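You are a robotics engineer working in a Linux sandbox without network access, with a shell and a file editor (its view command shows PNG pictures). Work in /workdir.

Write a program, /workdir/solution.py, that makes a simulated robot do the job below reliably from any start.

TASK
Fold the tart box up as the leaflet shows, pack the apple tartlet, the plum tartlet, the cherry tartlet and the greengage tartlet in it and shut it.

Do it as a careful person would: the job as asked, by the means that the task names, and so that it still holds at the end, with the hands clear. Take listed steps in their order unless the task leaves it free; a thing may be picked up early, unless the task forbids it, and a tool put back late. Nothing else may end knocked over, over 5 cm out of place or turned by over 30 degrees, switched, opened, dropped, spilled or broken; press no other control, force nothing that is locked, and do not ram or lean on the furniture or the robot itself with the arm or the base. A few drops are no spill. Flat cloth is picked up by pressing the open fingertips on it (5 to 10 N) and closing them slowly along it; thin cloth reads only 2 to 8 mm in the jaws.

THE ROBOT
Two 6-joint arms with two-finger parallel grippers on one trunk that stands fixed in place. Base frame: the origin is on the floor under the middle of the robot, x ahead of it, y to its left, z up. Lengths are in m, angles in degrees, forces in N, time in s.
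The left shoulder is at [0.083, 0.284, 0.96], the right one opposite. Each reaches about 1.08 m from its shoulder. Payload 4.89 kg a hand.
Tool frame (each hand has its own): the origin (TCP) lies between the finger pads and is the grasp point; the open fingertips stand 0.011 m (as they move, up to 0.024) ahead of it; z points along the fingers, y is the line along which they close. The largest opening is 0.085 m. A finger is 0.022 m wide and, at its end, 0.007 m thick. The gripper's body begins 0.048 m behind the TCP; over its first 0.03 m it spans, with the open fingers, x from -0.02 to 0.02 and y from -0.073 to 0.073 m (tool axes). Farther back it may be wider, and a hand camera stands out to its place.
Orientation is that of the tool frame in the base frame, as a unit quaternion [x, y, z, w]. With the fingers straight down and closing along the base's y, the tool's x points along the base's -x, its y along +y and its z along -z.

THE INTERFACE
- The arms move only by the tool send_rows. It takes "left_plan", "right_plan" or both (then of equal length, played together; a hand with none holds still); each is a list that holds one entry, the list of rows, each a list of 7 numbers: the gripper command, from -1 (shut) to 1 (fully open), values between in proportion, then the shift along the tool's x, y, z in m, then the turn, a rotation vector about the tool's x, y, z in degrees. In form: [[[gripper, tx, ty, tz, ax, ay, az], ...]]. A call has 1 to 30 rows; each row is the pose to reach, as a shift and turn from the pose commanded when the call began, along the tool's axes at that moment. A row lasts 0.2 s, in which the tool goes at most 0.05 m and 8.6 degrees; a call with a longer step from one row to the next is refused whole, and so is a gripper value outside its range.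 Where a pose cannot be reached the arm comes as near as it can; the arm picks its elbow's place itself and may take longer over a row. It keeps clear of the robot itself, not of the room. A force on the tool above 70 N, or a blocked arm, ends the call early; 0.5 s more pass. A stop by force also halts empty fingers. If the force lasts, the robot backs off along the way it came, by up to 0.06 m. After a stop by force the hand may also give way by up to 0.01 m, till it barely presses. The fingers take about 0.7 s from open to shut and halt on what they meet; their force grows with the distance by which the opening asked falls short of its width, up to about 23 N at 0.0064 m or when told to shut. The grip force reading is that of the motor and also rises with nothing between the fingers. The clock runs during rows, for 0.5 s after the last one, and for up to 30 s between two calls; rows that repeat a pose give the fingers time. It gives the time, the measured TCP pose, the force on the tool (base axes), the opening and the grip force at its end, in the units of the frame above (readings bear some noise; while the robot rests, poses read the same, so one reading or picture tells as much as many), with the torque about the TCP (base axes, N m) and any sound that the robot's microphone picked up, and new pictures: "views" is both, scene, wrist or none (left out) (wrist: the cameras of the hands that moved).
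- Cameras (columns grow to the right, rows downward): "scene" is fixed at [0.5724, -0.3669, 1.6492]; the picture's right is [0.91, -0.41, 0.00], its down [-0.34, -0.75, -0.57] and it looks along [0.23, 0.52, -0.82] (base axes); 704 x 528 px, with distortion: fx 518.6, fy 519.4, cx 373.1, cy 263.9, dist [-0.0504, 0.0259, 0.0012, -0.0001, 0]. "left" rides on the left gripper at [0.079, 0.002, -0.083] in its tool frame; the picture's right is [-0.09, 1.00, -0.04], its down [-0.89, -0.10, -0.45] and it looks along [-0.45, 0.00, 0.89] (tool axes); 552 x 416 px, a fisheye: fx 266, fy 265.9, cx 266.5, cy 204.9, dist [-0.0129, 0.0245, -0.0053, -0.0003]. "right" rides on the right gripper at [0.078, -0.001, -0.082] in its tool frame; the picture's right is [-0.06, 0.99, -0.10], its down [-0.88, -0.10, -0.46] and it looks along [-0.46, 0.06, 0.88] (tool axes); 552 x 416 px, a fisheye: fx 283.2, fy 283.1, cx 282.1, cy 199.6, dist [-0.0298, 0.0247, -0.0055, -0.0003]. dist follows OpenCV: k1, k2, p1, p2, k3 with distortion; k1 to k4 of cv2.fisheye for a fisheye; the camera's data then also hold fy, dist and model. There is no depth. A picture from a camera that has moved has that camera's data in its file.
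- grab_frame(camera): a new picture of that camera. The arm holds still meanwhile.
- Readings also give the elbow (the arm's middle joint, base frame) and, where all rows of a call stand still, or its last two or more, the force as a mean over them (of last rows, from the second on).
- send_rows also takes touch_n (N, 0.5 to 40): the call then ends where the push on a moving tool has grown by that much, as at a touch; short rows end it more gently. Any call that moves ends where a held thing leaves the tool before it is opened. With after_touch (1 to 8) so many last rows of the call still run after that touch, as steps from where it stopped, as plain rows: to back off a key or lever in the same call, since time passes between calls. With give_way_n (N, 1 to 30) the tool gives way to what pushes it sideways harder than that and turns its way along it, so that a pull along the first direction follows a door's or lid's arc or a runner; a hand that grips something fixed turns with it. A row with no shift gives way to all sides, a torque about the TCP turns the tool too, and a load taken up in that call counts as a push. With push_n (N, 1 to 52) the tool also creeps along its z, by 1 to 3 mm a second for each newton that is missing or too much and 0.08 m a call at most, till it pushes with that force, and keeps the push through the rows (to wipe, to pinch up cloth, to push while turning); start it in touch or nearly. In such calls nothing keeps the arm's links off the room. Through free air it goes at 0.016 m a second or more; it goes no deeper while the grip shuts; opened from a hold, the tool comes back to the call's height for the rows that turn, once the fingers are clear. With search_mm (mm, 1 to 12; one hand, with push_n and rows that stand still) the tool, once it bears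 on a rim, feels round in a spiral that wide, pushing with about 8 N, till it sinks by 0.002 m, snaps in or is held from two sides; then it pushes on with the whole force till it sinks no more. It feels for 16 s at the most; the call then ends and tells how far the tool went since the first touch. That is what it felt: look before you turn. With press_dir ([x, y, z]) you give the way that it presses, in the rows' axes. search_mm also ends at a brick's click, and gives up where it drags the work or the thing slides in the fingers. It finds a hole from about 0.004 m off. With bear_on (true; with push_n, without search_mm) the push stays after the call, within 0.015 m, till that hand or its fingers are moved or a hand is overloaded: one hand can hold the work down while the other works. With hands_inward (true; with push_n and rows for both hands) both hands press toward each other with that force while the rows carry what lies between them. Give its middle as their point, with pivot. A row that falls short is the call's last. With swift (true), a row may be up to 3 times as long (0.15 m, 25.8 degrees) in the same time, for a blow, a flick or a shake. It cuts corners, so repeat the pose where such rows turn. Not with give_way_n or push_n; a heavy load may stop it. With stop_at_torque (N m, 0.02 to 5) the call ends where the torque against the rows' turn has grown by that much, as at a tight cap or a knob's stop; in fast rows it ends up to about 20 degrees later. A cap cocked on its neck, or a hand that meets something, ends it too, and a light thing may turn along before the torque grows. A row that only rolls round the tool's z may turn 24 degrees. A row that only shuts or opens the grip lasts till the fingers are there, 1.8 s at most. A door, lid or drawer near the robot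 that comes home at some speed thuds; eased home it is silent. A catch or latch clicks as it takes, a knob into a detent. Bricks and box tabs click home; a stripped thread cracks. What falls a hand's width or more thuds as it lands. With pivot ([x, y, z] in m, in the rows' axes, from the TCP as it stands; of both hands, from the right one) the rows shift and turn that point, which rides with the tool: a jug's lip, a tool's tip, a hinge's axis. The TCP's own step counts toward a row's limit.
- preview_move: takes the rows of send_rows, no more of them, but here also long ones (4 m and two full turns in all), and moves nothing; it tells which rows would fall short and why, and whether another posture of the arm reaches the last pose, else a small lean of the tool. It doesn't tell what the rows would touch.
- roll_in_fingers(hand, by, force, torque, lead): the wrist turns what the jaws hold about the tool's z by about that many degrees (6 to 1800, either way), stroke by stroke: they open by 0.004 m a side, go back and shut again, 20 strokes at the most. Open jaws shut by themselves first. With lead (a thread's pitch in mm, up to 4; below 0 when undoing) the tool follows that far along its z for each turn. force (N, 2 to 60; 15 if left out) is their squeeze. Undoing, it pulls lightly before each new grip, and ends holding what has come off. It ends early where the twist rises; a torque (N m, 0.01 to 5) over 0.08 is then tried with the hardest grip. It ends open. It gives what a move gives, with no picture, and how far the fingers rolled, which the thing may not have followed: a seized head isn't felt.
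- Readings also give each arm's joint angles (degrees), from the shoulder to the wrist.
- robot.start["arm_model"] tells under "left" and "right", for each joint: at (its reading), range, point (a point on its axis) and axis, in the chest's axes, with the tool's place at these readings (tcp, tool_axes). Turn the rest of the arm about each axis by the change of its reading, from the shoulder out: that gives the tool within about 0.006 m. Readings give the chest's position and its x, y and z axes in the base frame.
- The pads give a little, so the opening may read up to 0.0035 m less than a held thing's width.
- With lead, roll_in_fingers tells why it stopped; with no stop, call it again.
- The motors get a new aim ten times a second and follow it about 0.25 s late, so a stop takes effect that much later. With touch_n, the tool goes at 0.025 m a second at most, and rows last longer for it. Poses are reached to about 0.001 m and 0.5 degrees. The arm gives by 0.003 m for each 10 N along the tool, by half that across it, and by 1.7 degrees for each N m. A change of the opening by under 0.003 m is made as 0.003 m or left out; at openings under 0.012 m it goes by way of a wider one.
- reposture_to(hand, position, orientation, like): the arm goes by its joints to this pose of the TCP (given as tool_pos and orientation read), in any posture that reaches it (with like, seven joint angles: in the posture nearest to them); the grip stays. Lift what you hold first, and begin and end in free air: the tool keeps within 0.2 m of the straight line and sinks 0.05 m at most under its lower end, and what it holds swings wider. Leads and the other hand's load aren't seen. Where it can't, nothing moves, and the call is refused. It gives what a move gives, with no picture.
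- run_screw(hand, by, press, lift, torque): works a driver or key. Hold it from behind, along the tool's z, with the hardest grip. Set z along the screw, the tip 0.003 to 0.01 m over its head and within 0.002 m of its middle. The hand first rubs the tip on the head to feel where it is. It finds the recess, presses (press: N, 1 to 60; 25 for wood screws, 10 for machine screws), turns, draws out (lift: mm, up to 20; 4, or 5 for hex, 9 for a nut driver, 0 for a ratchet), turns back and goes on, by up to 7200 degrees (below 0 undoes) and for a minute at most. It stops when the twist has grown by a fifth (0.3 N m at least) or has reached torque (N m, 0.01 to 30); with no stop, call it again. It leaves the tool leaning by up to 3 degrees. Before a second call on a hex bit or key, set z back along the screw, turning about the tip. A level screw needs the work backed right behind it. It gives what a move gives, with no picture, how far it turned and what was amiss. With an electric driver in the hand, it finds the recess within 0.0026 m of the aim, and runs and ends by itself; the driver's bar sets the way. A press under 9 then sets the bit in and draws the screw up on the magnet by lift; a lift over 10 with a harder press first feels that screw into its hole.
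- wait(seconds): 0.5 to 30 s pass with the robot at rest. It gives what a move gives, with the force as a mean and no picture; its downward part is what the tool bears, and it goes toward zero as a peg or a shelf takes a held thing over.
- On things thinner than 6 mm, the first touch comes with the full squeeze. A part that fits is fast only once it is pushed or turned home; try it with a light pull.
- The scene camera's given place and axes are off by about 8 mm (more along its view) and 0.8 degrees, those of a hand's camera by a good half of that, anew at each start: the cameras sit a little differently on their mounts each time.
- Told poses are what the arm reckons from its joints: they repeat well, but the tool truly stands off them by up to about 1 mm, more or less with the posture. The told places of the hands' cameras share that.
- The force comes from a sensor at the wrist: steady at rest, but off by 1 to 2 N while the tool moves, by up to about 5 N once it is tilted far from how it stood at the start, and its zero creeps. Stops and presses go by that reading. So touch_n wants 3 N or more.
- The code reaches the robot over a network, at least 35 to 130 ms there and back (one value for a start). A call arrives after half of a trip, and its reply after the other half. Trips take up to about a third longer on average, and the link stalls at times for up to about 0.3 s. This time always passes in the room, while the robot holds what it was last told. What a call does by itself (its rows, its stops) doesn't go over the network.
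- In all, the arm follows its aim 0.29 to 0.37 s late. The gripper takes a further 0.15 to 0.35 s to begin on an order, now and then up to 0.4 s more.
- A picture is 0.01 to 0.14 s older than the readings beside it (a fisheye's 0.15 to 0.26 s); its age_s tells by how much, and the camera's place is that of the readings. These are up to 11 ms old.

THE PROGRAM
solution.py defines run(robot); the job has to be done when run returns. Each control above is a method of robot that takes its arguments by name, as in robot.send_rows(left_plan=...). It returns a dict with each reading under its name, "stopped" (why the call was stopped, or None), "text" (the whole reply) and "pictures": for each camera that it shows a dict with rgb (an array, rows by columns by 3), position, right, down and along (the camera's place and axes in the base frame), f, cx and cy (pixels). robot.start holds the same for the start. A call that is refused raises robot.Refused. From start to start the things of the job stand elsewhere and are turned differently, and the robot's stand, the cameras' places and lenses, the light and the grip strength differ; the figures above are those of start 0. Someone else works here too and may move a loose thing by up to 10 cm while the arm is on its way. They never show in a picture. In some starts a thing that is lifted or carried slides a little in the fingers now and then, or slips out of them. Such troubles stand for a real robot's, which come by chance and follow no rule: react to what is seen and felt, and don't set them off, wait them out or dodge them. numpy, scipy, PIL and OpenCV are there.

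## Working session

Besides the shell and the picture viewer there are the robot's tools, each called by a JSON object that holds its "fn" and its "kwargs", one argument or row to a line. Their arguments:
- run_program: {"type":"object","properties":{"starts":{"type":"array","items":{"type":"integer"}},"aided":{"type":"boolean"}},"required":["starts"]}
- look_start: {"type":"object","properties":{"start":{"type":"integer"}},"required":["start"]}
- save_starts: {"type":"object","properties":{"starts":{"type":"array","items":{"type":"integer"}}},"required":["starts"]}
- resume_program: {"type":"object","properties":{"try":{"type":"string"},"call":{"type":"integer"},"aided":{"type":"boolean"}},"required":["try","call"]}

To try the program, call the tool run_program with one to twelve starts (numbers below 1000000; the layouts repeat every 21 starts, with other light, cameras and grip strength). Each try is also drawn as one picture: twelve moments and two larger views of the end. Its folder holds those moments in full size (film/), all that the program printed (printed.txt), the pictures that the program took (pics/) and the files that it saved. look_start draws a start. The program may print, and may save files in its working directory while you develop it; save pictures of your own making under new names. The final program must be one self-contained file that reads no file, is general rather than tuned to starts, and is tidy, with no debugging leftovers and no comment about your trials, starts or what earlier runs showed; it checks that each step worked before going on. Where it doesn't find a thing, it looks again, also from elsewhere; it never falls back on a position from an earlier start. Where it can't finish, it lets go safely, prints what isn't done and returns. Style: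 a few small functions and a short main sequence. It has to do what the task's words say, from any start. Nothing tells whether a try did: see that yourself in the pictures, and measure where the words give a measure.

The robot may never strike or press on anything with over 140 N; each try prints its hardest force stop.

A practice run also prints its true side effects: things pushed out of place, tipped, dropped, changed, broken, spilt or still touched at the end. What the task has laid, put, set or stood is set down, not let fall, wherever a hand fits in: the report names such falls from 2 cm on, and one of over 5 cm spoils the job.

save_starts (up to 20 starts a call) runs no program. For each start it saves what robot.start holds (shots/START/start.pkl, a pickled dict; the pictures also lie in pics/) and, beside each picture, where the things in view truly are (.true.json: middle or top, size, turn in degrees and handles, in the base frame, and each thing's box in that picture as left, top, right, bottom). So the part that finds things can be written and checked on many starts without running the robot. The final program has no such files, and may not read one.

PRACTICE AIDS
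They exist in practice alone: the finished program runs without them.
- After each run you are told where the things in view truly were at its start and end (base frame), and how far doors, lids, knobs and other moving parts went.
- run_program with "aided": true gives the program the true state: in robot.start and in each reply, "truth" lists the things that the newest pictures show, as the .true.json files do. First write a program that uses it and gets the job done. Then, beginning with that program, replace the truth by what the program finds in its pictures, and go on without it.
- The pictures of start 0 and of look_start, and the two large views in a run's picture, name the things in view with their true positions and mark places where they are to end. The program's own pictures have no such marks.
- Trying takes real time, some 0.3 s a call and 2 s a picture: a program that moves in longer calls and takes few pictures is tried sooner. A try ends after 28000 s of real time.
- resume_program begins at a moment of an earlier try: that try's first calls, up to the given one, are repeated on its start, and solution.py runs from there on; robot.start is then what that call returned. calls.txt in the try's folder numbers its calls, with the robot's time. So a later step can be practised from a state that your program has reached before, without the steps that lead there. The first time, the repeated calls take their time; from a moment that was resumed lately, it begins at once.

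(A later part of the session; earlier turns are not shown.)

```bash
cd /workdir && cat src/c_view.py src/d_plan.py
```

```text
# ---------------------------------------------------------------- seeing

class View:
    """The newest picture from a hand's fisheye camera."""

    def __init__(self, hand):
        self.hand, self.picture = hand, hand.link.reply["pictures"][hand.side]
        self.tip, self.tool, self.width = hand.tip, hand.measured()[1], hand.width

    def camera(self):
        """The camera's place and axes, with the error of its mount taken out."""
        axes = np.array([self.picture[name] for name in ("right", "down", "along")]).T
        place = np.array(self.picture["position"]) * 1000 + axes @ self.hand.mount[:3]
        return place, axes @ turn(self.hand.mount[3:])

    def rays(self, points):
        place, axes = self.camera()
        return (points - place) @ axes

    def behind_fingers(self, points):
        eye = (self.camera()[0] - self.tip) @ self.tool
        rays = (points - self.tip) @ self.tool - eye
        crossing = eye + rays * (eye[0] - 13) / np.maximum(-rays[..., :1], 1)
        aside = np.abs(np.abs(crossing[..., 1]) - self.width / 2)
        return (crossing[..., 2] < 4) & (aside < 10 - 0.58 * crossing[..., 2])

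    def colours(self, points):
        """The colours seen at these points; NaN where they are out of sight."""
        picture = self.picture
        x, y, z = np.moveaxis(self.rays(points), -1, 0)
        radius = np.hypot(x, y) + 1e-9
        angle = np.arctan2(radius, z)
        scale = angle * np.polyval([*picture["dist"][::-1], 1], angle ** 2) / radius
        scale[(angle > 1.1) | self.behind_fingers(points)] = 1e6
        pixel = [picture["cy"] + picture["fy"] * y * scale, picture["cx"] + picture["f"] * x * scale]
        planes = np.moveaxis(picture["rgb"], -1, 0).astype(np.float32)
        return np.stack([map_coordinates(p, pixel, order=1, cval=np.nan) for p in planes], -1)


def grid(x_range, y_range, z, step):
    x, y = np.meshgrid(np.arange(*x_range, step), np.arange(*y_range, step), indexing="ij")
    return np.stack([x, y, np.full(x.shape, z)], -1).astype(float)


def brightness(colours):
    return np.log(colours.mean(-1) + 8)


def slopes(image, blur):
    """The picture's gradient, with strong edges counting no more than clear ones."""
    slope = np.nan_to_num([gaussian_filter(image, blur, order) for order in ((1, 0), (0, 1))]) * blur
    return np.moveaxis(slope / np.sqrt((slope ** 2).sum(0) + 0.1 ** 2), 0, -1)


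def search(views, outline, table_z, y_range, yaws):
    """Where on the table a light shape with this outline fits best: the score and the frame."""
    step = 4
    cells = grid((300, 1300), y_range, table_z + outline[0, 0, 2], step)
    field = sum(slopes(brightness(view.colours(cells)), 1.5) for view in views).astype(np.float32)
    size = int(np.linalg.norm(outline[0, :, :2], axis=1).max() / step) + 1
    best = (-np.inf, None)
    for yaw in yaws:
        points, normals = outline[:, :, :2] @ turn(UP * yaw)[:2, :2].T
        kernel = np.zeros((2 * size + 1, 2 * size + 1, 2), np.float32)
        np.add.at(kernel, tuple(np.round(points / step).astype(int).T + size), -normals)
        score = sum(cv2.filter2D(field[..., k], -1, kernel[..., k], borderType=cv2.BORDER_CONSTANT)
                    for k in (0, 1))
        if score.max() > best[0]:
            best = (score.max(), Frame(*cells.reshape(-1, 3)[score.argmax(), :2], table_z, yaw))
    return best


def edges(view, frame, outline, span):
    """For each point of the outline, the nearest step from light to dark, and whether it is clear."""
    offsets = np.arange(-span - 3, span + 3.1, 0.25)
    lines = frame.world(outline[0][:, None] + offsets[:, None] * outline[1][:, None])
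    grey = (view.colours(lines).mean(-1) + 8) ** 1.5
    fall = np.nan_to_num(-gaussian_filter1d(grey, 4, axis=1, order=1))[:, 12:-12]
    rows, at = np.arange(len(fall)), fall.argmax(1) + 12
    clear = (grey[rows, at - 12] > 1.5 * grey[rows, at + 12]) & (np.abs(offsets[at]) < span)
    return lines[rows, at], clear


def fit(views, frame, outline, spans=(14, 5, 3), calibrate=False):
    """Fits the outline to the pictures; returns its frame and the share of it that was seen.

    With calibrate, the errors of the cameras' mounts are fitted too."""
    hands = list(dict.fromkeys(view.hand for view in views)) if calibrate else []

    def misses(values):
        trial = Frame(*values[:2], frame.origin[2], values[2])
        for hand, mount in zip(hands, values[4:].reshape(-1, 6)):
            hand.mount = mount
        found = []
        for view, (rays, clear) in zip(views, sightings):
            place, axes = view.camera()
            place, rays = trial.local(place), rays @ axes.T @ trial.axes
            hits = place + rays * ((outline[0, :, 2] - place[2]) / rays[:, 2])[:, None]
            found.append((((hits - outline[0]) * outline[1]).sum(1) - values[3])[clear])
        return np.concatenate(found + [values[3:4], values[4:] * np.tile([0.2] * 3 + [2.0] * 3, len(hands))])

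    for span in spans:
        sightings = [edges(view, frame, outline, span) for view in views]
        sightings = [(view.rays(points), clear) for view, (points, clear) in zip(views, sightings)]
        start = np.concatenate([frame.origin[:2], [frame.yaw, 0]] + [hand.mount for hand in hands])
        values = least_squares(misses, start, loss="cauchy", f_scale=span / 4).x
        share = ((np.abs(misses(values)) < 2).sum() - len(values) + 3) / (outline.shape[1] * len(views))
        frame = Frame(*values[:2], frame.origin[2], values[2])
    return frame, share


def typical_colour(view, frame, outline, offset):
    """The median colour this far outside an outline."""
    colours = view.colours(frame.world(outline[0] + offset * outline[1]))
    return np.ma.median(np.ma.masked_invalid(colours), axis=0).filled(np.nan)


def beside(blank, cells, gap):
    return (np.abs(blank.local(cells)[..., :2] - [0, 72]) > [130 + gap, 265 + gap]).any(-1)


def find_table_edge(views, blank):
    """A frame on the table's near edge: the straight step in colour that all pictures agree on."""
    best = (-np.inf, None)
    for yaw in np.arange(-14, 14.1, 0.5):
        frame = Frame(0, 150, blank.origin[2], yaw)
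        cells = frame.world(grid((450, 800), (-450, 450), 0, 3))
        score = 1
        for view in views:
            step = gaussian_filter1d(np.log(view.colours(cells) + 8), 1.5, axis=0, order=1)
            seen = np.isfinite(step) & beside(blank, cells, 12)[..., None]
            step = np.where(seen, step - 0.75 * step.mean(-1, keepdims=True), 0)
            step /= np.sqrt((step ** 2).sum(-1, keepdims=True) + 0.03 ** 2)
            score = score * np.linalg.norm(step.sum(1) / (seen.sum(1) + 40), axis=-1)
        if score.max() > best[0]:
            best = (score.max(), frame.at(450 + 3 * score.argmax(), 0))
    return best[1]


class Room:
    """The free room on the table, between its edge, the board and what stands at the back."""

    def __init__(self, views, edge, blank, board):
        self.edge = edge
        self.cells = grid((200, 1300), (-600, 800), blank.origin[2], 5)
        depth = self.edge.local(self.cells)[..., 0]
        taken = (depth > 500) | (self.cells[..., 1] > 790)
        for view in views:
            table, card = (brightness(typical_colour(view, blank, BLANK, offset)) for offset in (20, -10))
            light = gaussian_filter(brightness(view.colours(self.cells)), 1) > 0.55 * table + 0.45 * card
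            taken |= light & (depth > 330) & beside(blank, self.cells, 12)
        taken |= (np.abs(board.local(self.cells)[..., :2]) < BOARD[0, :, :2].max(0) + 5).all(-1)
        self.clearances = 5 * (distance_transform_edt(~taken) - distance_transform_edt(taken))

    def clearance(self, spots):
        """How far these spots, given as x + iy, are from the nearest thing."""
        spots = (spots - complex(*self.cells[0, 0, :2])) / 5
        return map_coordinates(self.clearances, [spots.real, spots.imag], order=0, mode="nearest")

    def depth(self, spots):
        """How far these spots lie inside the table's edge."""
        return ((spots - complex(*self.edge.origin[:2])) / complex(*heading(self.edge.yaw))).real


# ---------------------------------------------------------------- planning where the blank is to lie
# Here a place is a pair of complex numbers: the box's origin, and its turn as a unit number.

CENTRE = 60j
GYRATION = 170
RIM = BLANK[0, ::5, :2] @ [1, 1j]
# Edges that both fingers can push on: middle, inward direction, opening.
PUSH_EDGES = [(side * 130 + y * 1j, -side, 85) for side in (1, -1) for y in (-68, -35, 0, 35, 68)]
PUSH_EDGES += [(117.5 + 230j, -1, 56), (-117.5 + 230j, 1, 56), (-193.5j, 1j, 85), (337j, -1j, 85)]


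def place_of(frame):
    return np.array([complex(*frame.origin[:2])]), np.array([complex(*heading(frame.yaw))])


def slack(hand, table_z, places, spot, z, lean):
    """The arm's spare reach at a pose that is given in the box's frame."""
    spots, leans = places[0] + places[1] * spot, places[1] * lean
    level = np.zeros(spots.shape)
    return hand.posture(np.stack([spots.real, spots.imag, level + table_z + z, level, leans.real, leans.imag], -1))[1]


def folding_margins(bench, places):
    """By how much these places meet each need of folding the tray."""
    room, z, (origins, turns) = bench.room, bench.box.origin[2], places
    skew = np.angle(turns / complex(*heading(room.edge.yaw)), deg=True)
    elbow_room = np.array([-200j, 75 - 195j, -75 - 195j, 115 - 125j, 155 + 35j])
    return np.array([3 * (9 - np.abs(skew)),
                     room.depth(origins) - 60,
                     room.clearance(origins[:, None] + turns[:, None] * elbow_room).min(1) - 25,
                     slack(bench.left, z, places, 120 + 35j, 40, 12),
                     slack(bench.right, z, places, 106 - 121j, 14, -5 - 12j),
                     slack(bench.right, z, places, -79j, 80, 0)])


def shortfall(margins):
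    return (np.maximum(20 - margins, 0) + 3 * np.maximum(5 - margins, 0)).sum(0)


def tray_places(bench):
    """Places nearby, square to the table's edge."""
    edge = bench.room.edge
    y = edge.local(bench.box.origin)[1]
    origins = edge.world(grid((60, 200), (y - 200, y + 120), 0, 5))[..., :2].reshape(-1, 2) @ [1, 1j]
    return origins, np.full(len(origins), complex(*heading(edge.yaw)))


def tray_clearance(bench, places):
    return bench.room.clearance(places[0][:, None] + places[1][:, None] * (TRAY[0, :, :2] @ [1, 1j])).min(1)


def best_place(bench, places, margins):
    best = (shortfall(np.array(margins)) + np.abs(places[0] - place_of(bench.box)[0]) / 20).argmin()
    return Frame(places[0][best].real, places[0][best].imag, bench.box.origin[2], bench.room.edge.yaw)


def packing_place(bench):
    """Where both hands reach the lid, and the right hand reaches into the tray."""
    places, z = tray_places(bench), bench.box.origin[2]
    clearance = tray_clearance(bench, places)
    return best_place(bench, places, [(bench.room.depth(places[0]) - 40) / 4, clearance / 4, 2 * (clearance - 20),
                                      slack(bench.left, z, places, 104 + 255j, 35, 12),
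                                      slack(bench.right, z, places, 178j, 5, -25j),
                                      slack(bench.right, z, places, 10 + 15j, 80, 0)])


def resting_place(bench):
    """Where the box stands well inside the table's edge."""
    places = tray_places(bench)
    return best_place(bench, places, [bench.room.depth(places[0]) - 100, tray_clearance(bench, places) - 20])


def random_pushes(random, count):
    """Pushes under which the blank stays on both fingers, with its motion in its own frame."""
    middle, inward, width = np.array(PUSH_EDGES)[random.integers(len(PUSH_EDGES), size=count)].T
    force = inward * np.exp(1j * np.radians(random.uniform(-15, 15, count)))
    arm = middle + 1j * inward * (width.real / 2 - 12) * random.uniform(-1, 1, count) - CENTRE
    curvature = (np.conj(arm) * force).imag / GYRATION ** 2
    length = random.uniform(0.15, 1, count) ** 2 * np.minimum(330, 1.3 / np.abs(curvature))
    turns = np.exp(1j * (curvature * length)[:, None] * np.linspace(0, 1, 11))
    origins = CENTRE + (turns - 1) * (force / (1j * curvature))[:, None] - turns * CENTRE
    return middle, inward, width.real, origins, turns


def push_risks(bench, middle, inward, origins, turns):
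    """How badly each push crowds other things, the table's edge or the arm's reach."""
    room = bench.room
    crowding = 15 - room.clearance(origins[..., None] + turns[..., None] * RIM).min(-1)
    tipping = 45 - room.depth(origins + turns * CENTRE)
    risks = [series.max(1) - np.maximum(series[:, 0], 0) for series in (crowding, tipping)]
    behind = middle[:, None] - inward[:, None] * np.r_[24, [11] * 10]
    for aside in (-50j, 50j):
        finger = origins + turns * (behind + aside * inward[:, None])
        depth = room.depth(finger)
        onto_table = (np.diff(depth) > 0) & (depth[:, :-1] < 5) & (depth[:, 1:] > -28)
        risks += [28 - room.clearance(finger).min(1), 100 * onto_table.any(1)]
    lean = 15 * inward * ((turns[:, 5] * inward).real < 0)
    risks.append(3 - slack(bench.left, bench.box.origin[2], (origins, turns), behind, 40, lean[:, None]).min(1))
    return np.maximum(risks, 0).sum(0)


def plan_push(bench):
    """The first push of a short series that brings the blank to where both hands can fold it."""
    random = np.random.default_rng(0)
    places, spent, firsts, best = place_of(bench.box), np.zeros(1), None, (np.inf, None)
    for _ in range(8):
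        parents = random.integers(len(spent), size=12000)
        middle, inward, width, origins, turns = random_pushes(random, len(parents))
        origins, turns = places[0][parents, None] + places[1][parents, None] * origins, places[1][parents, None] * turns
        if firsts is None:
            firsts, first = list(zip(middle, inward, width, origins, turns)), np.arange(len(parents))
        else:
            first = first[parents]
        places = np.array([origins[:, -1], turns[:, -1]])
        spent = spent[parents] + 12 + 8 * push_risks(bench, middle, inward, origins, turns)
        cost = spent + shortfall(folding_margins(bench, places))
        best = min(best, (cost.min(), first[cost.argmin()]))
        order = np.argsort(cost)
        cells = np.round(places[:, order] * [[1 / 30], [6]]).T.copy().view(float)
        keep = order[np.sort(np.unique(cells, axis=0, return_index=True)[1])[:50]]
        places, spent, first = places[:, keep], spent[keep], first[keep]
        if spent.min() + 12 >= best[0]:
            break
    return firsts[best[1]]
```

```bash
cd /workdir && cat src/e_bench.py src/f_tray.py src/g_lid.py
```

```text
# ---------------------------------------------------------------- finding and placing the blank

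class Bench:
    """The two hands, and what is known of the things on the table."""

    def __init__(self, robot):
        self.link = Link(robot)
        self.left, self.right = Hand(self.link, "left"), Hand(self.link, "right")
        self.box = self.board = self.room = None

    def locate(self, hand, outline, target, distance):
        """Finds the box anew by a part of its outline, from farther off if need be."""
        for farther in (0, 60, 120):
            view = hand.look(hand.viewpoint(target, distance + farther))
            box, share = fit([view], self.box, outline)
            if share < 0.7:
                _, y, z = self.box.origin
                _, guess = search([view], outline, z, (y - 450, y + 450), self.box.yaw + np.arange(-60, 61, 3))
                box, share = max((box, share), fit([view], guess, outline), key=lambda found: found[1])
            if share > 0.45:
                self.box = box
                return view
        raise Trouble("the box cannot be made out")


def survey(bench):
    """Finds the blank, the table's height, the board and the free room."""
    left, right = bench.left, bench.right
    for height in (1050, 1150):
        views = [hand.look(np.array([x, y, height, 180, lean, 0.0]))
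                 for hand, x, y in ((left, 700, 330), (right, 760, -240)) for lean in (8, -20)]
        _, blank = max((search(views, BLANK, z, (-400, 900), range(0, 360, 4)) for z in range(700, 781, 20)),
                       key=lambda found: found[0])
        blank, share = fit(views[1:2], blank, BLANK, spans=(20, 10))
        if share > 0.3:
            break
    else:
        raise Trouble("no blank is to be seen")
    right.move(np.array([560, -420, 1050, 180, 0, 0.0]))
    left.hover(blank.pose(0, 20, 40, 180 - blank.yaw))
    if left.move(raised(left.pose, -75), touch_n=4) or not left.press(-UP, 5):
        raise Trouble("the table is not where it seemed to be")
    blank.origin[2] = left.tip[2] - CARD
    bench.box, _ = fit(views, blank, BLANK, calibrate=True)
    _, board = search(views[2:], BOARD, blank.origin[2], (-650, blank.origin[1] - 100), range(0, 180, 5))
    bench.board, _ = fit(views[2:], board, BOARD, spans=(10, 6))
    bench.room = Room(views, find_table_edge(views[::2], bench.box), bench.box, bench.board)


def push(hand, table_z, middle, inward, width, origins, turns):
    """Pushes the blank by an edge, with both fingers, through these places."""
    toward_robot = (turns[len(turns) // 2] * inward).real < 0
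    lean = 15 * toward_robot

    def behind(index, gap, height):
        way = turns[index] * inward
        spot = origins[index] + turns[index] * middle - way * (11 * cos(lean) + gap)
        return np.array([spot.real, spot.imag, table_z + 11 * sin(lean) + height,
                         np.angle(way if toward_robot else -way, deg=True), lean * way.real, lean * way.imag])

    hand.hover(behind(0, 13, 100), behind(0, 13, 20), width=width)
    if hand.move(behind(0, 13, 0.5), touch_n=7):
        if hand.move(*(behind(index, 0, 0.5) for index in range(len(turns))), touch_n=15):
            hand.move(behind(-1, 5, 3))
    hand.move(raised(hand.pose, 80))


def hold_blank(bench, view):
    """Calibrates the cameras on the blank and pins it; returns whether it was still in its place."""
    left, right, box = bench.left, bench.right, bench.box
    views = [view, left.look(left.viewpoint(box.pose(0, 200, 0, 90), 260)),
             right.look(right.viewpoint(box.pose(0, -100, 0, 270, 0, -12), 260)),
             right.look(right.viewpoint(box.pose(0, -45, 0, 180, 0, -30), 230))]
    box, _ = fit(views, box, BLANK, calibrate=True)
    right.hover(box.pose(0, -45, 50, 180, 0, -30))
    right.pin(box.pose(0, -45, CARD, 180, 0, -30))
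    bench.box = box
    bench.locate(left, BLANK[:, BLANK[0, :, 1] > 0], box.pose(0, 150, 0, 90), 260)
    return np.linalg.norm(bench.box.origin - box.origin) < 12


def lay_out(bench):
    """Pushes the blank to where both hands can work on it, and holds it down there."""
    for _ in range(16):
        view = bench.locate(bench.left, BLANK, bench.box.pose(0, 70, 0, 180 - bench.box.yaw), 380)
        if folding_margins(bench, place_of(bench.box)).min() < 0:
            *contact, origins, turns = plan_push(bench)
            push(bench.left, bench.box.origin[2], *contact, origins, turns)
            bench.box = Frame(origins[-1].real, origins[-1].imag, bench.box.origin[2], np.angle(turns[-1], deg=True))
        elif hold_blank(bench, view):
            return
        else:
            bench.right.hover(raised(bench.right.pose, 100), np.array([560, -420, 1050, 180, 0, 0.0]))
    raise Trouble("the blank could not be brought within reach of both hands")


# ---------------------------------------------------------------- folding the tray
# A hinge is a frame on a crease, with x pointing along the flat panel.

GIVE = 3  # of pad and card together, pressed edge-on


def pry_up(hand, hinge, length, camera, angle, force):
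    """Raises a flat panel by its edge, with the back of the shut fingers; returns the hinge as felt."""
    outward, start = hinge.axes[:, 0], hinge.pose(length + 12, 0, 0, camera)
    for harder in (0, 5, 10):
        hand.hover(raised(start, 70), raised(start, 5), width=0)
        hand.move(raised(start, -2), dwell=2)
        NOTE("down", hand, hinge)
        if hand.force[2] < 1.5:
            hand.move(raised(start, -0.5 + harder / 5))
        hand.move(shifted(hand.pose, -11 * outward), step=4, dwell=2)
        hand.press(-outward, force + harder)
        NOTE("edge", hand, hinge)
        crease = hinge.local(hand.tip)[0] - 7 - length
        x, _, z = hinge.local(hand.pose[:3])
        arc = []
        for a in range(0, angle + 1, 5):
            lean = min(12, a / 2)
            edge = (x - 7 - crease) * heading(a) + 7 * heading(-lean)
            arc.append(hinge.pose(crease + edge[0], 0, edge[1], camera, lean))
        hand.move(*arc, dwell=5)
        NOTE("lifted", hand, hinge)
        lifted = np.linalg.norm(hand.force) > 3
        hand.move(shifted(hand.pose, 30 * outward + 10 * UP))
        if lifted:
            return hinge.at(crease + GIVE, 0)
    raise Trouble("a panel slips off the fingers")


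def fold_over(hand, hinge, length, camera, angle):
    """Folds a raised panel well past the upright, since it springs back."""
    def behind(a):
        if a <= 90:
            x = length * cos(a) + 1.5 * sin(a) - np.interp(a, [40, 70], [4, 0])
            z = max(length * sin(a) - np.interp(a, [60, 90], [14, 8]), 2)
        else:
            x, z = (length - 8) * heading(a) + 1.5 * heading(a - 90)
        return hinge.pose(x + 7, 0, z + CARD / 2, camera, 10)

    start = shifted(behind(15), 12 * hinge.axes[:, 0])
    hand.hover(raised(start, 40), start)
    hand.move(*map(behind, np.linspace(15, angle, angle // 8)), step=8, dwell=2)
    hand.wait(5 if angle < 160 else 10)
    NOTE("over", hand, hinge)
    folded = np.linalg.norm(hand.force) > 1
    hand.move(*map(behind, np.linspace(angle, angle * 0.55, 5)), raised(behind(angle * 0.55), 50))
    if not folded:
        raise Trouble("a panel was not folded over")


def fold_panel(hand, box, x, y, bearing, length, camera, angle):
    hinge = pry_up(hand, box.at(x, y, bearing), length, camera - bearing, 55, 19)
    fold_over(hand, hinge, length, camera - bearing, angle)


def fold_sides(bench):
    for side in (1, -1):
        fold_panel(bench.left, bench.box, side * 79, 35, 90 - side * 90, 51, 90, 140)


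def fold_ear(hand, box, side, end, lean):
    def behind(a):
        gap = 11 * abs(sin(a)) + 9 * abs(cos(a)) + CARD / 2
        return box.pose(side * (81 - 42 * sin(a) + gap * cos(a)), end * (80.7 + 42 * cos(a) + gap * sin(a)), 14,
                        end * 90, 0, end * lean)

    hand.hover(raised(behind(-24), 70), behind(-24), width=0)
    hand.move(*map(behind, np.linspace(-10, 148, 14)), dwell=2)
    hand.wait(5)
    NOTE("ear", hand, box)
    hand.move(*map(behind, np.linspace(148, 65, 5)), raised(behind(65), 70))


def fold_ears(bench):
    """Folds the back ears with the left hand, changes the hold, and folds the front ears with the right."""
    left, right = bench.left, bench.right
    bench.locate(left, LID, bench.box.pose(0, 230, 0, 90), 240)
    for side in (1, -1):
        fold_ear(left, bench.box, side, 1, 5)
    left.move(bench.box.pose(0, 150, 130, 90, 0, 22))
    right.hover(raised(right.pose, 100), bench.box.pose(0, -150, 110, 180, 0, -20))
    bench.locate(left, LID, bench.box.pose(0, 230, 0, 90), 260)
    left.hover(bench.box.pose(0, 42, 90, 90, 0, 22))
    left.pin(bench.box.pose(0, 42, CARD, 90, 0, 22))
    for side in (1, -1):
        fold_ear(right, bench.box, side, -1, 12)


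def raise_front(bench):
    """Pries up the inner wall as a handle, and draws the front wall upright by it."""
    hand = bench.right
    bench.locate(hand, FRONT, bench.box.pose(0, -165, 0, 180, 0, -10), 200)
    box = bench.box
    for _ in range(3):
        pry_up(hand, box.at(0, -142, -90), 48.5, 270, 70, 12)
        hand.hover(box.pose(0, -162, 70, 180), width=70)
        hand.move(box.pose(0, -162, 6, 180))
        hand.move(*(box.pose(0, y, z, 180) for y, z in ((-150, 6), (-135, 16), (-122, 22))), step=4)
        hand.move(box.pose(0, -142, 22, 180), width=0, step=4, dwell=3)
        if hand.read("opening") > 0.001:
            break
        hand.move(raised(hand.pose, 60))
    else:
        raise Trouble("the inner wall could not be gripped")
    hand.move(*(box.pose(0, -84 - 51 * cos(a) - 7 * cos(45 + a / 2), 20 + 51 * sin(a) + 7 * sin(45 + a / 2), 180)
                for a in range(0, 96, 5)), dwell=10)
    hand.move(width=60, dwell=2)
    hand.move(box.pose(0, -110, 125, 180))


def edge_at(box, y, z, lean, x=0):
    """The pose that puts the leading edge of the shut fingertips, leaning along y, at this place."""
    return box.pose(x, y + np.sign(lean) * 7 * cos(lean), z - 7 * abs(sin(lean)), 180, 0, lean)


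def tuck_inner_wall(bench):
    """The right hand tips the inner wall in; the left rolls it down while the right backs the front wall."""
    left, right, box = bench.left, bench.right, bench.box
    right.hover(edge_at(box, -150, 120, -15, 45), edge_at(box, -140, 72, -15, 45), width=0)
    right.move(*(edge_at(box, y, z, -15, 45) for y, z in ((-134, 72), (-100, 83), (-63, 75), (-56, 67), (-55, 62))),
               step=10, dwell=2)
    NOTE("tipped", right, box)
    left.hover(raised(left.pose, 80), edge_at(box, -20, 90, 42))
    left.move(edge_at(box, -48, 80, 42))
    left.move(edge_at(box, -48, 62, 42), step=6)
    NOTE("taken", left, box)
    right.hover(shifted(right.pose, box.axes @ [0, -20, 30]), edge_at(box, -125, 75, -42), edge_at(box, -115, 42, -42))
    right.move(edge_at(box, -85.5, 42, -42), step=8)
    for y, z in ((-50, 50), (-53, 40), (-59, 28), (-68, 19), (-76, 14), (-80, 12), (-84, 10)):
        left.move(edge_at(box, y, z, 42), step=4, dwell=1)
        NOTE("roll", left, box)
    left.press(-UP, 20)


def press_tabs_home(bench):
    """Presses on the wall's top while the left hand keeps the tabs over their slots."""
    left, right, box = bench.left, bench.right, bench.box
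    right.move(edge_at(box, -100, 45, -42), step=5)
    right.hover(edge_at(box, -100, 80, -30), edge_at(box, -77, 80, -10))
    bench.box = box = box.at(0, box.local(left.tip)[1] + 73)
    NOTE("pinned", left, box)
    right.move(edge_at(box, -73, 60, -10), dwell=2)
    for force in (20, 40, 56):
        right.press(-UP, force)
        NOTE("latch", right, box)
    right.wait(3)
    right.move(raised(right.pose, 60))
    left.move(raised(left.pose, 12))
    left.hover(edge_at(box, -30, 30, 42), edge_at(box, -20, 110, 42))


def roll_inner_wall(bench):
    clicks = bench.link.clicks
    tuck_inner_wall(bench)
    press_tabs_home(bench)
    if bench.link.clicks < clicks + 2:
        raise Trouble("the tabs did not click home")


# ---------------------------------------------------------------- the back wall and the lid

BACK_CREASE = np.array([84, CARD / 2])


def rocked(y, z, angle):
    """Where a point of the tray gets to when the tray rocks up on its back crease."""
    return BACK_CREASE + turn(-UP * angle)[:2, :2] @ ([y, z] - BACK_CREASE)


def find_tray(bench):
    return bench.locate(bench.right, TRAY, bench.box.pose(0, -10, 50, 270, 0, -10), 210)


def shift_tray(bench, choose_place):
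    """Carries the tray by its near side wall to the chosen place."""
    hand = bench.right

    def grip(box, height):
        return box.pose(-79, 12, 32 + height, 270, 0, -25)

    for _ in range(4):
        find_tray(bench)
        box, goal = bench.box, choose_place(bench)
        if np.linalg.norm(goal.origin - box.origin) < 12 and abs(goal.yaw - box.yaw) < 4:
            return
        hand.hover(grip(box, 60), grip(box, 32), width=30)
        if hand.move(grip(box, 0), touch_n=6):
            hand.move(width=0, dwell=4)
            NOTE("pinch", hand, box)
            if hand.read("opening") > 0.001:
                hand.move(grip(box, 6), grip(goal, 6), grip(goal, 0), step=12, dwell=2)
                bench.box = goal
        hand.move(width=30, dwell=3)
        hand.move(raised(hand.pose, 60))
    raise Trouble("the tray could not be moved")


def raise_back(bench):
    """The left hand holds the back wall flat while the right rolls the tray up square to it."""
    left, right = bench.left, bench.right
    left.move(bench.box.pose(0, 260, 120, 180, 0, 45), width=0)
    shift_tray(bench, packing_place)
    box = bench.box
    right.hover(edge_at(box, -100, 90, -42), edge_at(box, -97, 38, -42))
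    left.hover(box.pose(0, 160, 70, 180, 0, 45), box.pose(0, 126, 25, 180, 0, 45))
    left.pin(box.pose(0, 120, CARD, 180, 0, 45))
    right.move(edge_at(box, -85, 38, -42), step=4, dwell=2)
    right.press(box.axes[:, 1], 8)
    NOTE("front", right, box)
    y = box.local(right.pose[:3])[1] + 7 * cos(42)
    arc = [edge_at(box, *rocked(y, 38, a), -42 + a / 4) for a in range(0, 91, 3)]
    right.move(*arc, dwell=2)
    NOTE("back up", right, box, True)
    folded = np.linalg.norm(right.force) > 1.5
    right.move(*arc[:12:-1], edge_at(box, *rocked(y - 12, 38, 30), -35), edge_at(box, *rocked(y - 50, 38, 30), -35))
    NOTE("released", left, box, True)
    left.move(raised(left.pose, 16), step=4)
    left.hover(box.pose(0, 120, 50, 180, 0, 15), box.pose(0, 120, 200, 180, 0, 15), step=12)
    if not folded:
        raise Trouble("the back wall was not folded")


def fold_lid_panels(bench):
    """The right hand rocks the lid down onto the table and holds it; the left folds its wings and flap."""
    left, right, box = bench.left, bench.right, bench.box
    arc = [box.pose(0, *(BACK_CREASE + 94 * heading(a) + [0, 5]), 180, 0, -25) for a in range(55, 4, -5)]
    left.move(box.pose(-50, 360, 240, 90))
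    right.hover(box.pose(0, -90, 190, 180, 0, -25), box.pose(0, 90, 190, 180, 0, -25), arc[0], width=0)
    right.move(*arc)
    right.pin(box.pose(0, 178, CARD, 180, 0, -25))
    NOTE("lid down", right, box, True)
    bench.locate(left, LID, box.pose(0, 280, 0, 90), 260)
    for side in (1, -1):
        fold_panel(left, bench.box, side * 74.6, 255, 90 - side * 90, 43, 90, 150)
    left.move(bench.box.pose(0, 350, 90, 90))
    fold_panel(left, bench.box, 0, 293, 90, 44, 180, 175)
    NOTE("flap", left, box, True)
    left.move(bench.box.pose(0, 420, 140, 180, 0, 30))
    right.move(raised(right.pose, 16), step=4)
    right.hover(*(raised(pose, 10) for pose in arc[::-1]))
    right.move(*(edge_at(box, *rocked(-73, 62, a), -10) for a in range(54, -1, -6)))
    right.move(raised(right.pose, 50))
```

```bash
cd /workdir && cat dev/build.py dev/debug.py dev/off.py dev/ed.py dev/out.sh dev/last.py
```

```text
"""build.py first last [run]  -> development solution.py"""
import sys,glob,pickle,zlib,base64
ALL='survey peek lay_out fold_sides fold_ears raise_front roll_inner_wall raise_back fold_lid_panels pack shut_lid'.split()
run=ALL[ALL.index(sys.argv[1]):ALL.index(sys.argv[2])+1]; state='';n=0
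if len(sys.argv)>3:
    d=glob.glob(f'/workdir/runs/{sys.argv[3]}')[0]; raw=open(f'{d}/state_{run[0]}.pkl','rb').read(); n=pickle.loads(raw)['n']
    state=base64.b64encode(zlib.compress(raw)).decode(); print('resume',d.split('/')[-1],n)
s=''.join(open(f).read() for f in sorted(glob.glob('/workdir/src/*.py')))
open('/workdir/solution.py','w').write(s+f'RUN={run}\nSTATE="{state}"\nN0={n}\n'+open('/workdir/dev/debug.py').read())
compile(open('/workdir/solution.py').read(),'s','exec')

# ======== development harness
import pickle,sys,traceback,time
np.set_printoptions(precision=1,suppress=True,linewidth=200)
_LOG=open('log.txt','w'); _S={'n':N0,'views':[],'T':{}}
def LOG(*a): print(f"#{_S['n']} {_S['link'].reply['t']:.0f}s",*a,file=_LOG,flush=True)
def _truth(reply):
    t=reply.get('truth',[]); t=t['things'] if isinstance(t,dict) else t
    return {x['name'].replace('tart box ',''):x for x in t}
def _angles(N): return ' '.join(''.join(w[0] for w in k.split()).upper()+'='+str(round(v['now'])) for k,v in sorted(N.items()) if 'now' in v and abs(v['now'])>1.5)
def _truebox(N):
    b=N.get('tart box')
    if not b: return
    P=[];Q=[]
    for n,q in {'right side':(79,0),'left side':(-79,0),'back wall':(0,84),'front wall':(0,-84),'lid':(0,135),'lid flap':(0,293),'inner wall':(0,-142),'wall top':(0,-135),'left lid wing':(-74.6,214.4),'right lid wing':(74.6,214.4)}.items():
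        if n in N and abs(N[n]['pivot'][2]-b['centre'][2])<.0015: P.append(N[n]['pivot'][:2]);Q.append(q)
    if len(P)<2: return Frame(*np.array(b['centre'])*1000-[0,0,1.5],b['yaw'])
    P=np.array(P+[b['centre'][:2]])@[1000,1000j];Q=np.array(Q+[(0,0)])@[1,1j]
    r=np.sum((P-P.mean())*np.conj(Q-Q.mean())); r/=abs(r); o=P.mean()-r*Q.mean()
    return Frame(o.real,o.imag,b['centre'][2]*1000-1.5,np.angle(r,deg=True))
def _state(N,box):
    t=_truebox(N)
    return (f"true {box.local(t.origin)} {(t.yaw-box.yaw+180)%360-180:.1f} tilt {N['tart box']['tilt']} " if t and box else '')+_angles(N)
_call=Link.call
def call(s,control,**a):
    r=_call(s,control,**a); _S['n']+=1
    x=[l[:150] for l in r['text'].split('\n') if not l.startswith(('t:','left_','right_','chest','left joints','right joints','taken')) and 'as was asked' not in l]
    if r.get('stopped') and 'as was asked' in r['stopped']: x.append('touch')
    if x: LOG('   >',x)
    return r
Link.call=call
def NOTE(tag,h,box,see=False):
    x=''
    if see and AIDED: x=_state(_truth(h.link.call('grab_frame',camera='scene' if see is True else see)),_S['bench'].box)
    LOG(tag,h.side[0],'cmd',box.local(h.pose[:3]),'meas',box.local(h.tip),'F',h.force@box.axes,'w',h.read('opening')*1000,x)
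_view=View.__init__
def view(s,h):
    _view(s,h); b=_S['bench'].box; r=dict(h.link.reply); r['pictures']={h.side:s.picture}
    _S['views'].append((h.side,r,h.mount.copy(),b and (*b.origin,b.yaw),_S.get('step')))
View.__init__=view
_fit=fit
def fit(*a,**k):
    r=_fit(*a,**k); _S['share']=r[1]
    if k.get('calibrate'): LOG('calib',round(r[1],2),_S['bench'].left.mount,_S['bench'].right.mount)
    return r
_locate=Bench.locate
def locate(s,*a,**k):
    old=s.box; v=_locate(s,*a,**k)
    LOG('locate',s.box.origin,round(s.box.yaw,1),'moved',old.local(s.box.origin)[:2],round((s.box.yaw-old.yaw+180)%360-180,1),'share',round(_S['share'],2),_state(_truth(s.link.reply),s.box)); return v
Bench.locate=locate
_push=push
def push(h,z,m,i,w,O,T):
    b=_S['bench']; LOG('push',m,np.round(O[-1]),round(np.angle(T[-1],deg=True)),'risk',push_risks(b,np.array([m]),np.array([i]),O[None],T[None]),'margins now',folding_margins(b,place_of(b.box))[:,0]); _push(h,z,m,i,w,O,T)
def run(robot):
    global AIDED
    AIDED='truth' in robot.start
    b=Bench(robot); _S.update(link=b.link,bench=b)
    if STATE:
        import base64,zlib
        d=pickle.loads(zlib.decompress(base64.b64decode(STATE)))
        b.box,b.board=Frame(*d['box']),Frame(*d['board']); b.room=Room.__new__(Room); b.room.edge=Frame(*d['edge'])
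        b.room.cells=grid((200,1300),(-600,800),b.box.origin[2],5); b.room.clearances=d['clear'].astype(float)*3
        for h in(b.left,b.right): h.mount,h.tare,h.tcp,h.axes,h.width=d[h.side]
    try:
        for name in RUN:
            _S['step']=name
            if b.room:
                f=lambda q:(*q.origin,q.yaw)
                d=dict(n=_S['n'],box=f(b.box),board=f(b.board),edge=f(b.room.edge),clear=np.clip(b.room.clearances/3,-100,100).round().astype(np.int8))
                for h in(b.left,b.right): d[h.side]=(h.mount,h.tare,h.tcp,h.axes,h.width)
                pickle.dump(d,open(f'state_{name}.pkl','wb'))
            globals()[name](b)
            if name=='survey': LOG('edge',b.room.edge.origin,b.room.edge.yaw,'board',b.board.origin,round(b.board.yaw))
            LOG('== done',name,_state(_truth(b.link.call('grab_frame',camera='scene')),b.box) if AIDED else '')
    except Exception as e:
        LOG('FAILED',name,repr(e),'' if isinstance(e,Trouble) else traceback.format_exc())
        for c in('scene','left','right'): LOG(_state(_truth(b.link.call('grab_frame',camera=c)),b.box))
    pickle.dump(_S['views'],open('views.pkl','wb'))

def peek(b):
    h=b.right; x,y,z=b.board.origin
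    b.left.move(raised(b.left.pose,150))
    h.look(h.viewpoint(np.array([x,y,z+20,180,0,0.]),290))
    for n,t in _truth(b.link.reply).items():
        if 'tartlet' in n: h.look(h.viewpoint(np.r_[np.array(t['centre'])*1000,180,0,0.],180),width=75)
    h.move(np.array([560, -420, 1050, 180, 0, 0.0]),width=0)
import sys,time,glob,os; sys.path.insert(0,'/workdir/dev')
from shots import *
exec(''.join(open(f).read() for f in sorted(glob.glob('/workdir/src/*.py'))))
np.set_printoptions(precision=1,suppress=True,linewidth=200)
class Rb:
    def __init__(s,st): s.start=st
def load(d):
    link=Link(Rb(start(0))); H={c:Hand(link,c) for c in('left','right')}; V=[]
    for side,reply,*rest in pickle.load(open(d+'/views.pkl','rb')):
        link.reply=reply; h=H[side]; h.width=float(h.read('opening'))*1000; V.append(View(h)); V[-1].extra=rest; V[-1].reply=reply
    return H,V
def true(V):
    T={}
    for v in V:
        t=v.reply.get('truth',[]); t=t['things'] if isinstance(t,dict) else t
        T.update({x['name']:x for x in t})
    return T
def draw(V,z,room=None,marks=()):
    G=grid((400,1200),(-550,850),z,3)
    im=np.zeros(G.shape)
    for v in V:
        c=v.colours(G); m=~np.isnan(c[...,0])&((G[...,1]>0)==(v.hand.side=='left')); im[m]=c[m]
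    im=im.astype(np.uint8)
    if room:
        c=room.clearance(G[...,0]+1j*G[...,1]); im[(c<=0)&(c>-8)]=(0,255,255)
        marks=list(marks)+[(room.edge.world([[0,y,0] for y in range(-600,600,25)]),(255,255,0))]
    for P,c in marks:
        for q in P: cv2.circle(im,(int((q[1]+550)/3),int((q[0]-400)/3)),1,c,-1)
    return im[::-1,::-1].copy()
def sub(p,*pairs):
    p='/workdir/'+p; s=open(p).read()
    for a,b in pairs:
        assert a in s,(p,a)
        s=s.replace(a,b)
    open(p,'w').write(s)
#!/bin/bash
cd /workdir; for d in $(ls -d runs/* | tail -${1:-1}); do echo $d; cat $(find $d -name log.txt) | cut -c1-400; done; date
import sys,glob,cv2,numpy as np
d=sorted(glob.glob('/workdir/runs/*'))[-1] if len(sys.argv)<3 or sys.argv[2]=='-' else glob.glob('/workdir/runs/'+sys.argv[2]+'*')[0]
f=sorted(glob.glob(d+'/pics/*.png')); f=eval('f['+sys.argv[1]+']') if ':' in sys.argv[1] else [f[int(i)] for i in sys.argv[1].split(',')]
o=[]
for p in f:
    im=cv2.resize(cv2.imread(p),(600,450)); cv2.putText(im,p.split('/')[-1][:-4],(5,20),0,.7,(0,255,255),2); o.append(im)
n=min(3,len(o))
while len(o)%n:o.append(o[0]*0)
cv2.imwrite('/workdir/pics/a.png',np.vstack([np.hstack(o[i:i+n]) for i in range(0,len(o),n)]))
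```

```bash
cd /workdir && ls runs | tail -12 && cat runs/040_start0/log.txt | cut -c1-300; cat dev/shots.py
```

```text
031_start20
032_start20
033_start20
034_start20
035_start20
036_start20
037_start0
038_start0
038_start10
038_start5
039_start0
040_start0
#154 394s locate [742.8 172.8 738.7] -2.7 moved [ 1.  -7.6] -0.4 share 0.79 true [ 0.   1.5 -0.2] 0.2 tilt 0 IW=94 LBE=86 LS=89 RBE=80 RS=89 WT=86
#157 400s pinch r cmd [-79.  12.  32.] meas [-79.   12.3  31.8] F [ 0.1  0.6 -0.3] w 3.2 
#161 408s locate [745.3  91.3 738.7] 0.9 moved [ 0.2 -1.5] -0.1 share 0.93 true [-0.4  1.7 -0.2] -0.1 tilt 0 FW=90 IW=94 LBE=86 LFE=90 LS=89 RBE=80 RS=89 WT=86
#169 424s front r cmd [ -0.  -84.8  33.3] meas [  0.2 -87.2  34.1] F [ 0.5 -7.6  1.5] w 0.0 
#172 432s back up r cmd [  0.  113.9 162.8] meas [  0.4 115.5 171.8] F [ 1.5  0.7 16.2] w 0.0 true [ 0.  85.7 83.8] -0.2 tilt 90 BW=90 FW=90 IW=108 LBE=90 LFE=91 LS=89 RBE=90 RS=88 WT=71
#174 437s released l cmd [  0.3 120.2   6.6] meas [  0.3 120.3   6.5] F [-0.2  1.  41.8] w 0.0 true [-0.1 14.7 43.8] 0.1 tilt 32 BW=32 FW=90 IW=108 LBE=85 LFE=90 RBE=83 WT=71
#177 444s == done raise_back true [-0.1 13.7 43.8] -0.2 tilt 31 BW=31 FW=90 IW=108 LBE=85 LFE=90 LS=89 RBE=83 RS=88 WT=71
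#184 458s lid down r cmd [ -0.4 178.1   3.7] meas [ -0.4 178.1   3.7] F [ 4.4  2.6 37.2] w 0.0 true [-0.1 14.1 43.8] 0.2 tilt 31 BW=31 IW=108 LBE=85 LS=89 RBE=82 RS=88
#185 461s locate [745.   94.  738.7] 0.9 moved [-0.3  2.8] 0.0 share 1.0 true [ 0.2 11.3 43.8] 0.2 tilt 31 BW=31 IW=108 LBE=85 LS=88 RBE=82 RS=88
#187 465s down l cmd [55.  0. -2.] meas [55.1 -0.   0.6] F [-1.6 -1.   4.4] w 0.0 
#190 469s edge l cmd [40.2  0.  -2. ] meas [46.6  0.8  0.6] F [17.4  1.2  0.8] w 0.0 
#191 473s lifted l cmd [24.4 -0.  28.5] meas [29.2  0.9 33.2] F [10.4  0.4  5. ] w 0.0 
#195 486s over l cmd [-22.6   0.   20.3] meas [-22.3  -0.4  22.4] F [ 0.6 -0.4  4.2] w 0.0 
#198 492s down l cmd [55.  0. -2.] meas [55.5  0.3 -1.7] F [ 0.1 -0.3  0.1] w 0.0 
#201 496s edge l cmd [41.3  0.  -0.5] meas [48.  -0.4 -0.4] F [19.  -2.5  4.3] w 0.0 
#202 500s lifted l cmd [25.7  0.  28.2] meas [29.8 -0.6 32.9] F [14.8 -3.4 11.7] w 0.0 
#206 513s over l cmd [-22.6   0.   20.3] meas [-22.5   0.2  21.9] F [ 2.5 -0.4  2.6] w 0.0 
#210 522s down l cmd [56. -0. -2.] meas [55.8 -0.4  0.4] F [-2.5  0.8  4.7] w 0.0 
#213 526s edge l cmd [38.8 -0.  -2. ] meas [46.4 -0.7  0.4] F [18.9 -0.   3.6] w 0.0 
#214 530s lifted l cmd [23.2 -0.  28.4] meas [28.2 -1.  34.2] F [11.5  1.8 10.8] w 0.0 
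#218 548s over l cmd [-28.7  -0.    6.1] meas [-28.5  -0.3   7.6] F [ 0.2 -1.1  3.1] w 0.0 
#220 550s flap l cmd [ -0.4 298.8  87.4] meas [  0.  299.2  87.5] F [ 0.2 -0.6 -0.5] w 0.0 true [ 0.2 11.3 43.8] 0.2 tilt 31 BW=31 IW=108 LBE=85 LLW=84 LS=88 LF=103 RBE=82 RLW=83 RS=88
#226 562s == done fold_lid_panels true [ 0.1 -2.2 -0.2] 0.1 tilt 0 BW=27 FW=90 IW=108 LBE=85 LS=88 LF=103 RBE=81 RS=88 WT=71
import pickle,json,glob,numpy as np
def start(s): return pickle.load(open(f'/workdir/shots/{s}/start.pkl','rb'))
def truth(s):
    T={}
    for f in glob.glob(f'/workdir/shots/{s}/pics/*.true.json'):
        t=json.load(open(f)); t=t['things'] if isinstance(t,dict) else t
        T.update({x['name']:x for x in t})
    return T
def sheet(o,n,name='/workdir/pics/a.png'):
    import cv2
    o=[np.clip(i,0,255).astype(np.uint8) for i in o]
    while len(o)%n:o.append(o[0]*0)
    cv2.imwrite(name,np.vstack([np.hstack(o[i:i+n]) for i in range(0,len(o),n)])[:,:,::-1])
```

```bash
cd /workdir && for f in 9 10 11 12 13 14; do echo "--- e$f"; cat dev/e$f.py; done; grep -n -A14 "def onlid" dev/prim.py
```

```text
--- e9
def run(robot):
    A=Arms(robot); B=A.box(); z=B.o[2]
    A.go(L,B(0,150,150))
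    hold(A,B,Rr,0,-45,B.ori(180,30,-90))
    A.wait(2); info(A,B,'wait',Rr)
    A.go(L,B(0,160,150)); info(A,B,'moved',Rr)
    A.go(L,B(118,35,75),B.ori(90,7,0),.04); info(A,B,'moved',Rr); print(A.last['text'])
    A.go(L,B(118,35,10),hold=2); info(A,B,'moved',Rr)
    A.go(L,B(118,35,-3),step=.002,touch_n=3); info(A,B,'moved',Rr); print(A.last['text'])
    A.go(L,B(118,35,10),hold=2); info(A,B,'moved',Rr)
--- e10
def run(robot):
    A=Arms(robot); z=.737; B=getbox(A,z); h=Rr
    wt=A.T['wall top']['now']>15
    A.go(h,*corner(B,-150,120,15,45)); A.go(h,*corner(B,-140,72,15,45))
    K=((58,27,10),(75,35,18),(87,45,22),(87,65,25),(87,80,25)) if wt else ((48,2,20),(65,4,40),(85,6,60),(88,7,76),(88,7,92))
    A.path(h,[onwall(B,*k,30,15,45) for k in K],step=.01,hold=2); info(A,B,'r',h); A.see('',(h,))
    roll2(A,B)
--- e11
def run(robot):
    A=Arms(robot); z=.737; B=getbox(A,z,('scene',L)); h=Rr
    A.go(L,A.tip(L)+B.R@[0,-.001,-.002],hold=2); info(A,B,'l',L)
    press(A,L,-Z,20); info(A,B,'l',L)
    A.path(h,[corner(B,-100,45,42),corner(B,-100,75,30),corner(B,-73,75,10)])
    A.go(h,*corner(B,-73,60,10),hold=2); info(A,B,'r',h); info(A,B,'l',L)
    for f in(20,32,44,56):
        press(A,h,-Z,f,most=.004); info(A,B,'r',h); info(A,B,'l',L); A.see('',(L,))
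    A.wait(3); A.see('',(L,))
    A.go(h,A.tip(h)+Z*.06); A.see('',(L,))
    A.go(L,A.tip(L)+Z*.012)
    A.go(L,*lcorner(B,-30,30)); A.wait(3); A.see('',(L,'scene'))
--- e12
def run(robot):
    A=Arms(robot); z=.737
    A.go(L,A.tip(L)+Z*.1); A.go(L,A.tip(L)+[0,.3,.03],ori(90)); B=getbox(A,z,('scene',L))
    hold(A,B,Rr,0,170,B.ori(180,30,-90))
    for sx in(1,-1):
        az=0 if sx>0 else 180
        lift(A,B,L,(74.6*sx,240),az,43,90)
        over(A,B,L,(74.6*sx,240),az,43,90,15,150); A.see('rel',(L,))
    lift(A,B,L,(0,293),90,44,180)
    over(A,B,L,(0,293),90,44,180,15,155); A.see('rel',(L,'scene'))
    free(A,Rr,.1); A.see()
--- e13
def run(robot):
    A=Arms(robot); z=.737; B=getbox(A,z)
    A.path(L,[onlid(B,89,a,125) for a in(30,20,10,0)]+[onlid(B,a,0,138) for a in(80,70,62)],hold=2); A.see('',('scene',L))
    A.path(Rr,[corner(B,-70,80,30),corner(B,-110,70,42),corner(B,-105,40,42),corner(B,-86,40,42)])
    A.path(L,[onlid(B,a,0,138) for a in(70,80,90)]+[onlid(B,89,a,125) for a in(10,20,30,40)]); A.see('',('scene',Rr))
    for k in((50,60),(70,),(78,),(84,),(90,),(92,)):
        A.path(L,[onlid(B,89,a,125) for a in k],step=.008,hold=2); info(A,B,'l',L); A.see('',('scene',Rr))
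        if np.linalg.norm(A.F(L))>25: break
    A.wait(5); A.go(L,A.tip(L)+Z*.08,step=.008); A.wait(4); A.see('',('scene',Rr,L))
--- e14
def run(robot):
    A=Arms(robot); z=.737; B=getbox(A,z); h=Rr
    A.go(h,[.8,-.2,.95],ori(180),.085); A.see('',(h,))
    for n,gs in(('cherry',(54,53,52,51,50)),('greengage',(51,50,49,48)),('apple',(50,47,46,45))):
        t=A.T[n+' tartlet']; p=np.array(t['centre']); w=t['size'][0]; print(t)
        R=ori(180)
        p[2]=z+.012+.004
        A.go(h,p+Z*.1,R,w+.014,hold=2); A.go(h,p,hold=2)
        for g in gs:
            A.go(h,g=.058,hold=2); A.go(h,g=g/1000,hold=5); info(A,B,f'grip {g}',h)
        A.go(h,p+Z*.03,step=.015,hold=5); info(A,B,'up',h); A.see('',(h,)); print(A.T[n+' tartlet'])
        A.go(h,p,step=.01,hold=3); A.go(h,g=w+.006,hold=3); A.go(h,p+Z*.1,hold=5); info(A,B,'free',h)
95:def onlid(B,bw,lid,s,x=0,off=0):
96-    a=bw+lid; e=np.interp(a,[60,180],[30,60])
97-    d=abs(np.cos(np.radians(a-e)))*7+1.5+off
98-    return B(x,*(np.array([84,1.5])+51*ev(bw)+s*ev(a)+d*ev(a-90))),B.ori(180,90-e,90),0
99-def tilted(B,t,z=22):
100-    Rt=rot(B.R@X,t); o=B(0,-85.5,0); return o+Rt@(B(0,-80.5,z)-o),Rt@B.ori(180),0
101-def pinch_front(A,B):
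102-    A.go(Rr,B(0,-80.5,90),B.ori(180),.035); A.go(Rr,B(0,-80.5,22)); A.go(Rr,g=0,hold=4); info(A,B,'pinch',Rr)
103-def back_up(A,B,dbg=False):
104-    R=B.ori(270,25,-90); g=B(-79,25,24)
105-    A.go(Rr,g+Z*.07,R,.03); A.go(Rr,g); A.go(Rr,g=0,hold=4); info(A,B,'pinch',Rr)
106-    A.go(Rr,g+Z*.04,hold=2)
107-    RL=B.ori(90,55,180)
108-    def at(a): return B(-64,*(np.array([84,1.5])+42*ev(a)+12.5*ev(a-90))),RL,0
109-    A.go(L,B(-135,120,100),RL,0); A.go(L,B(-135,120,16))
```

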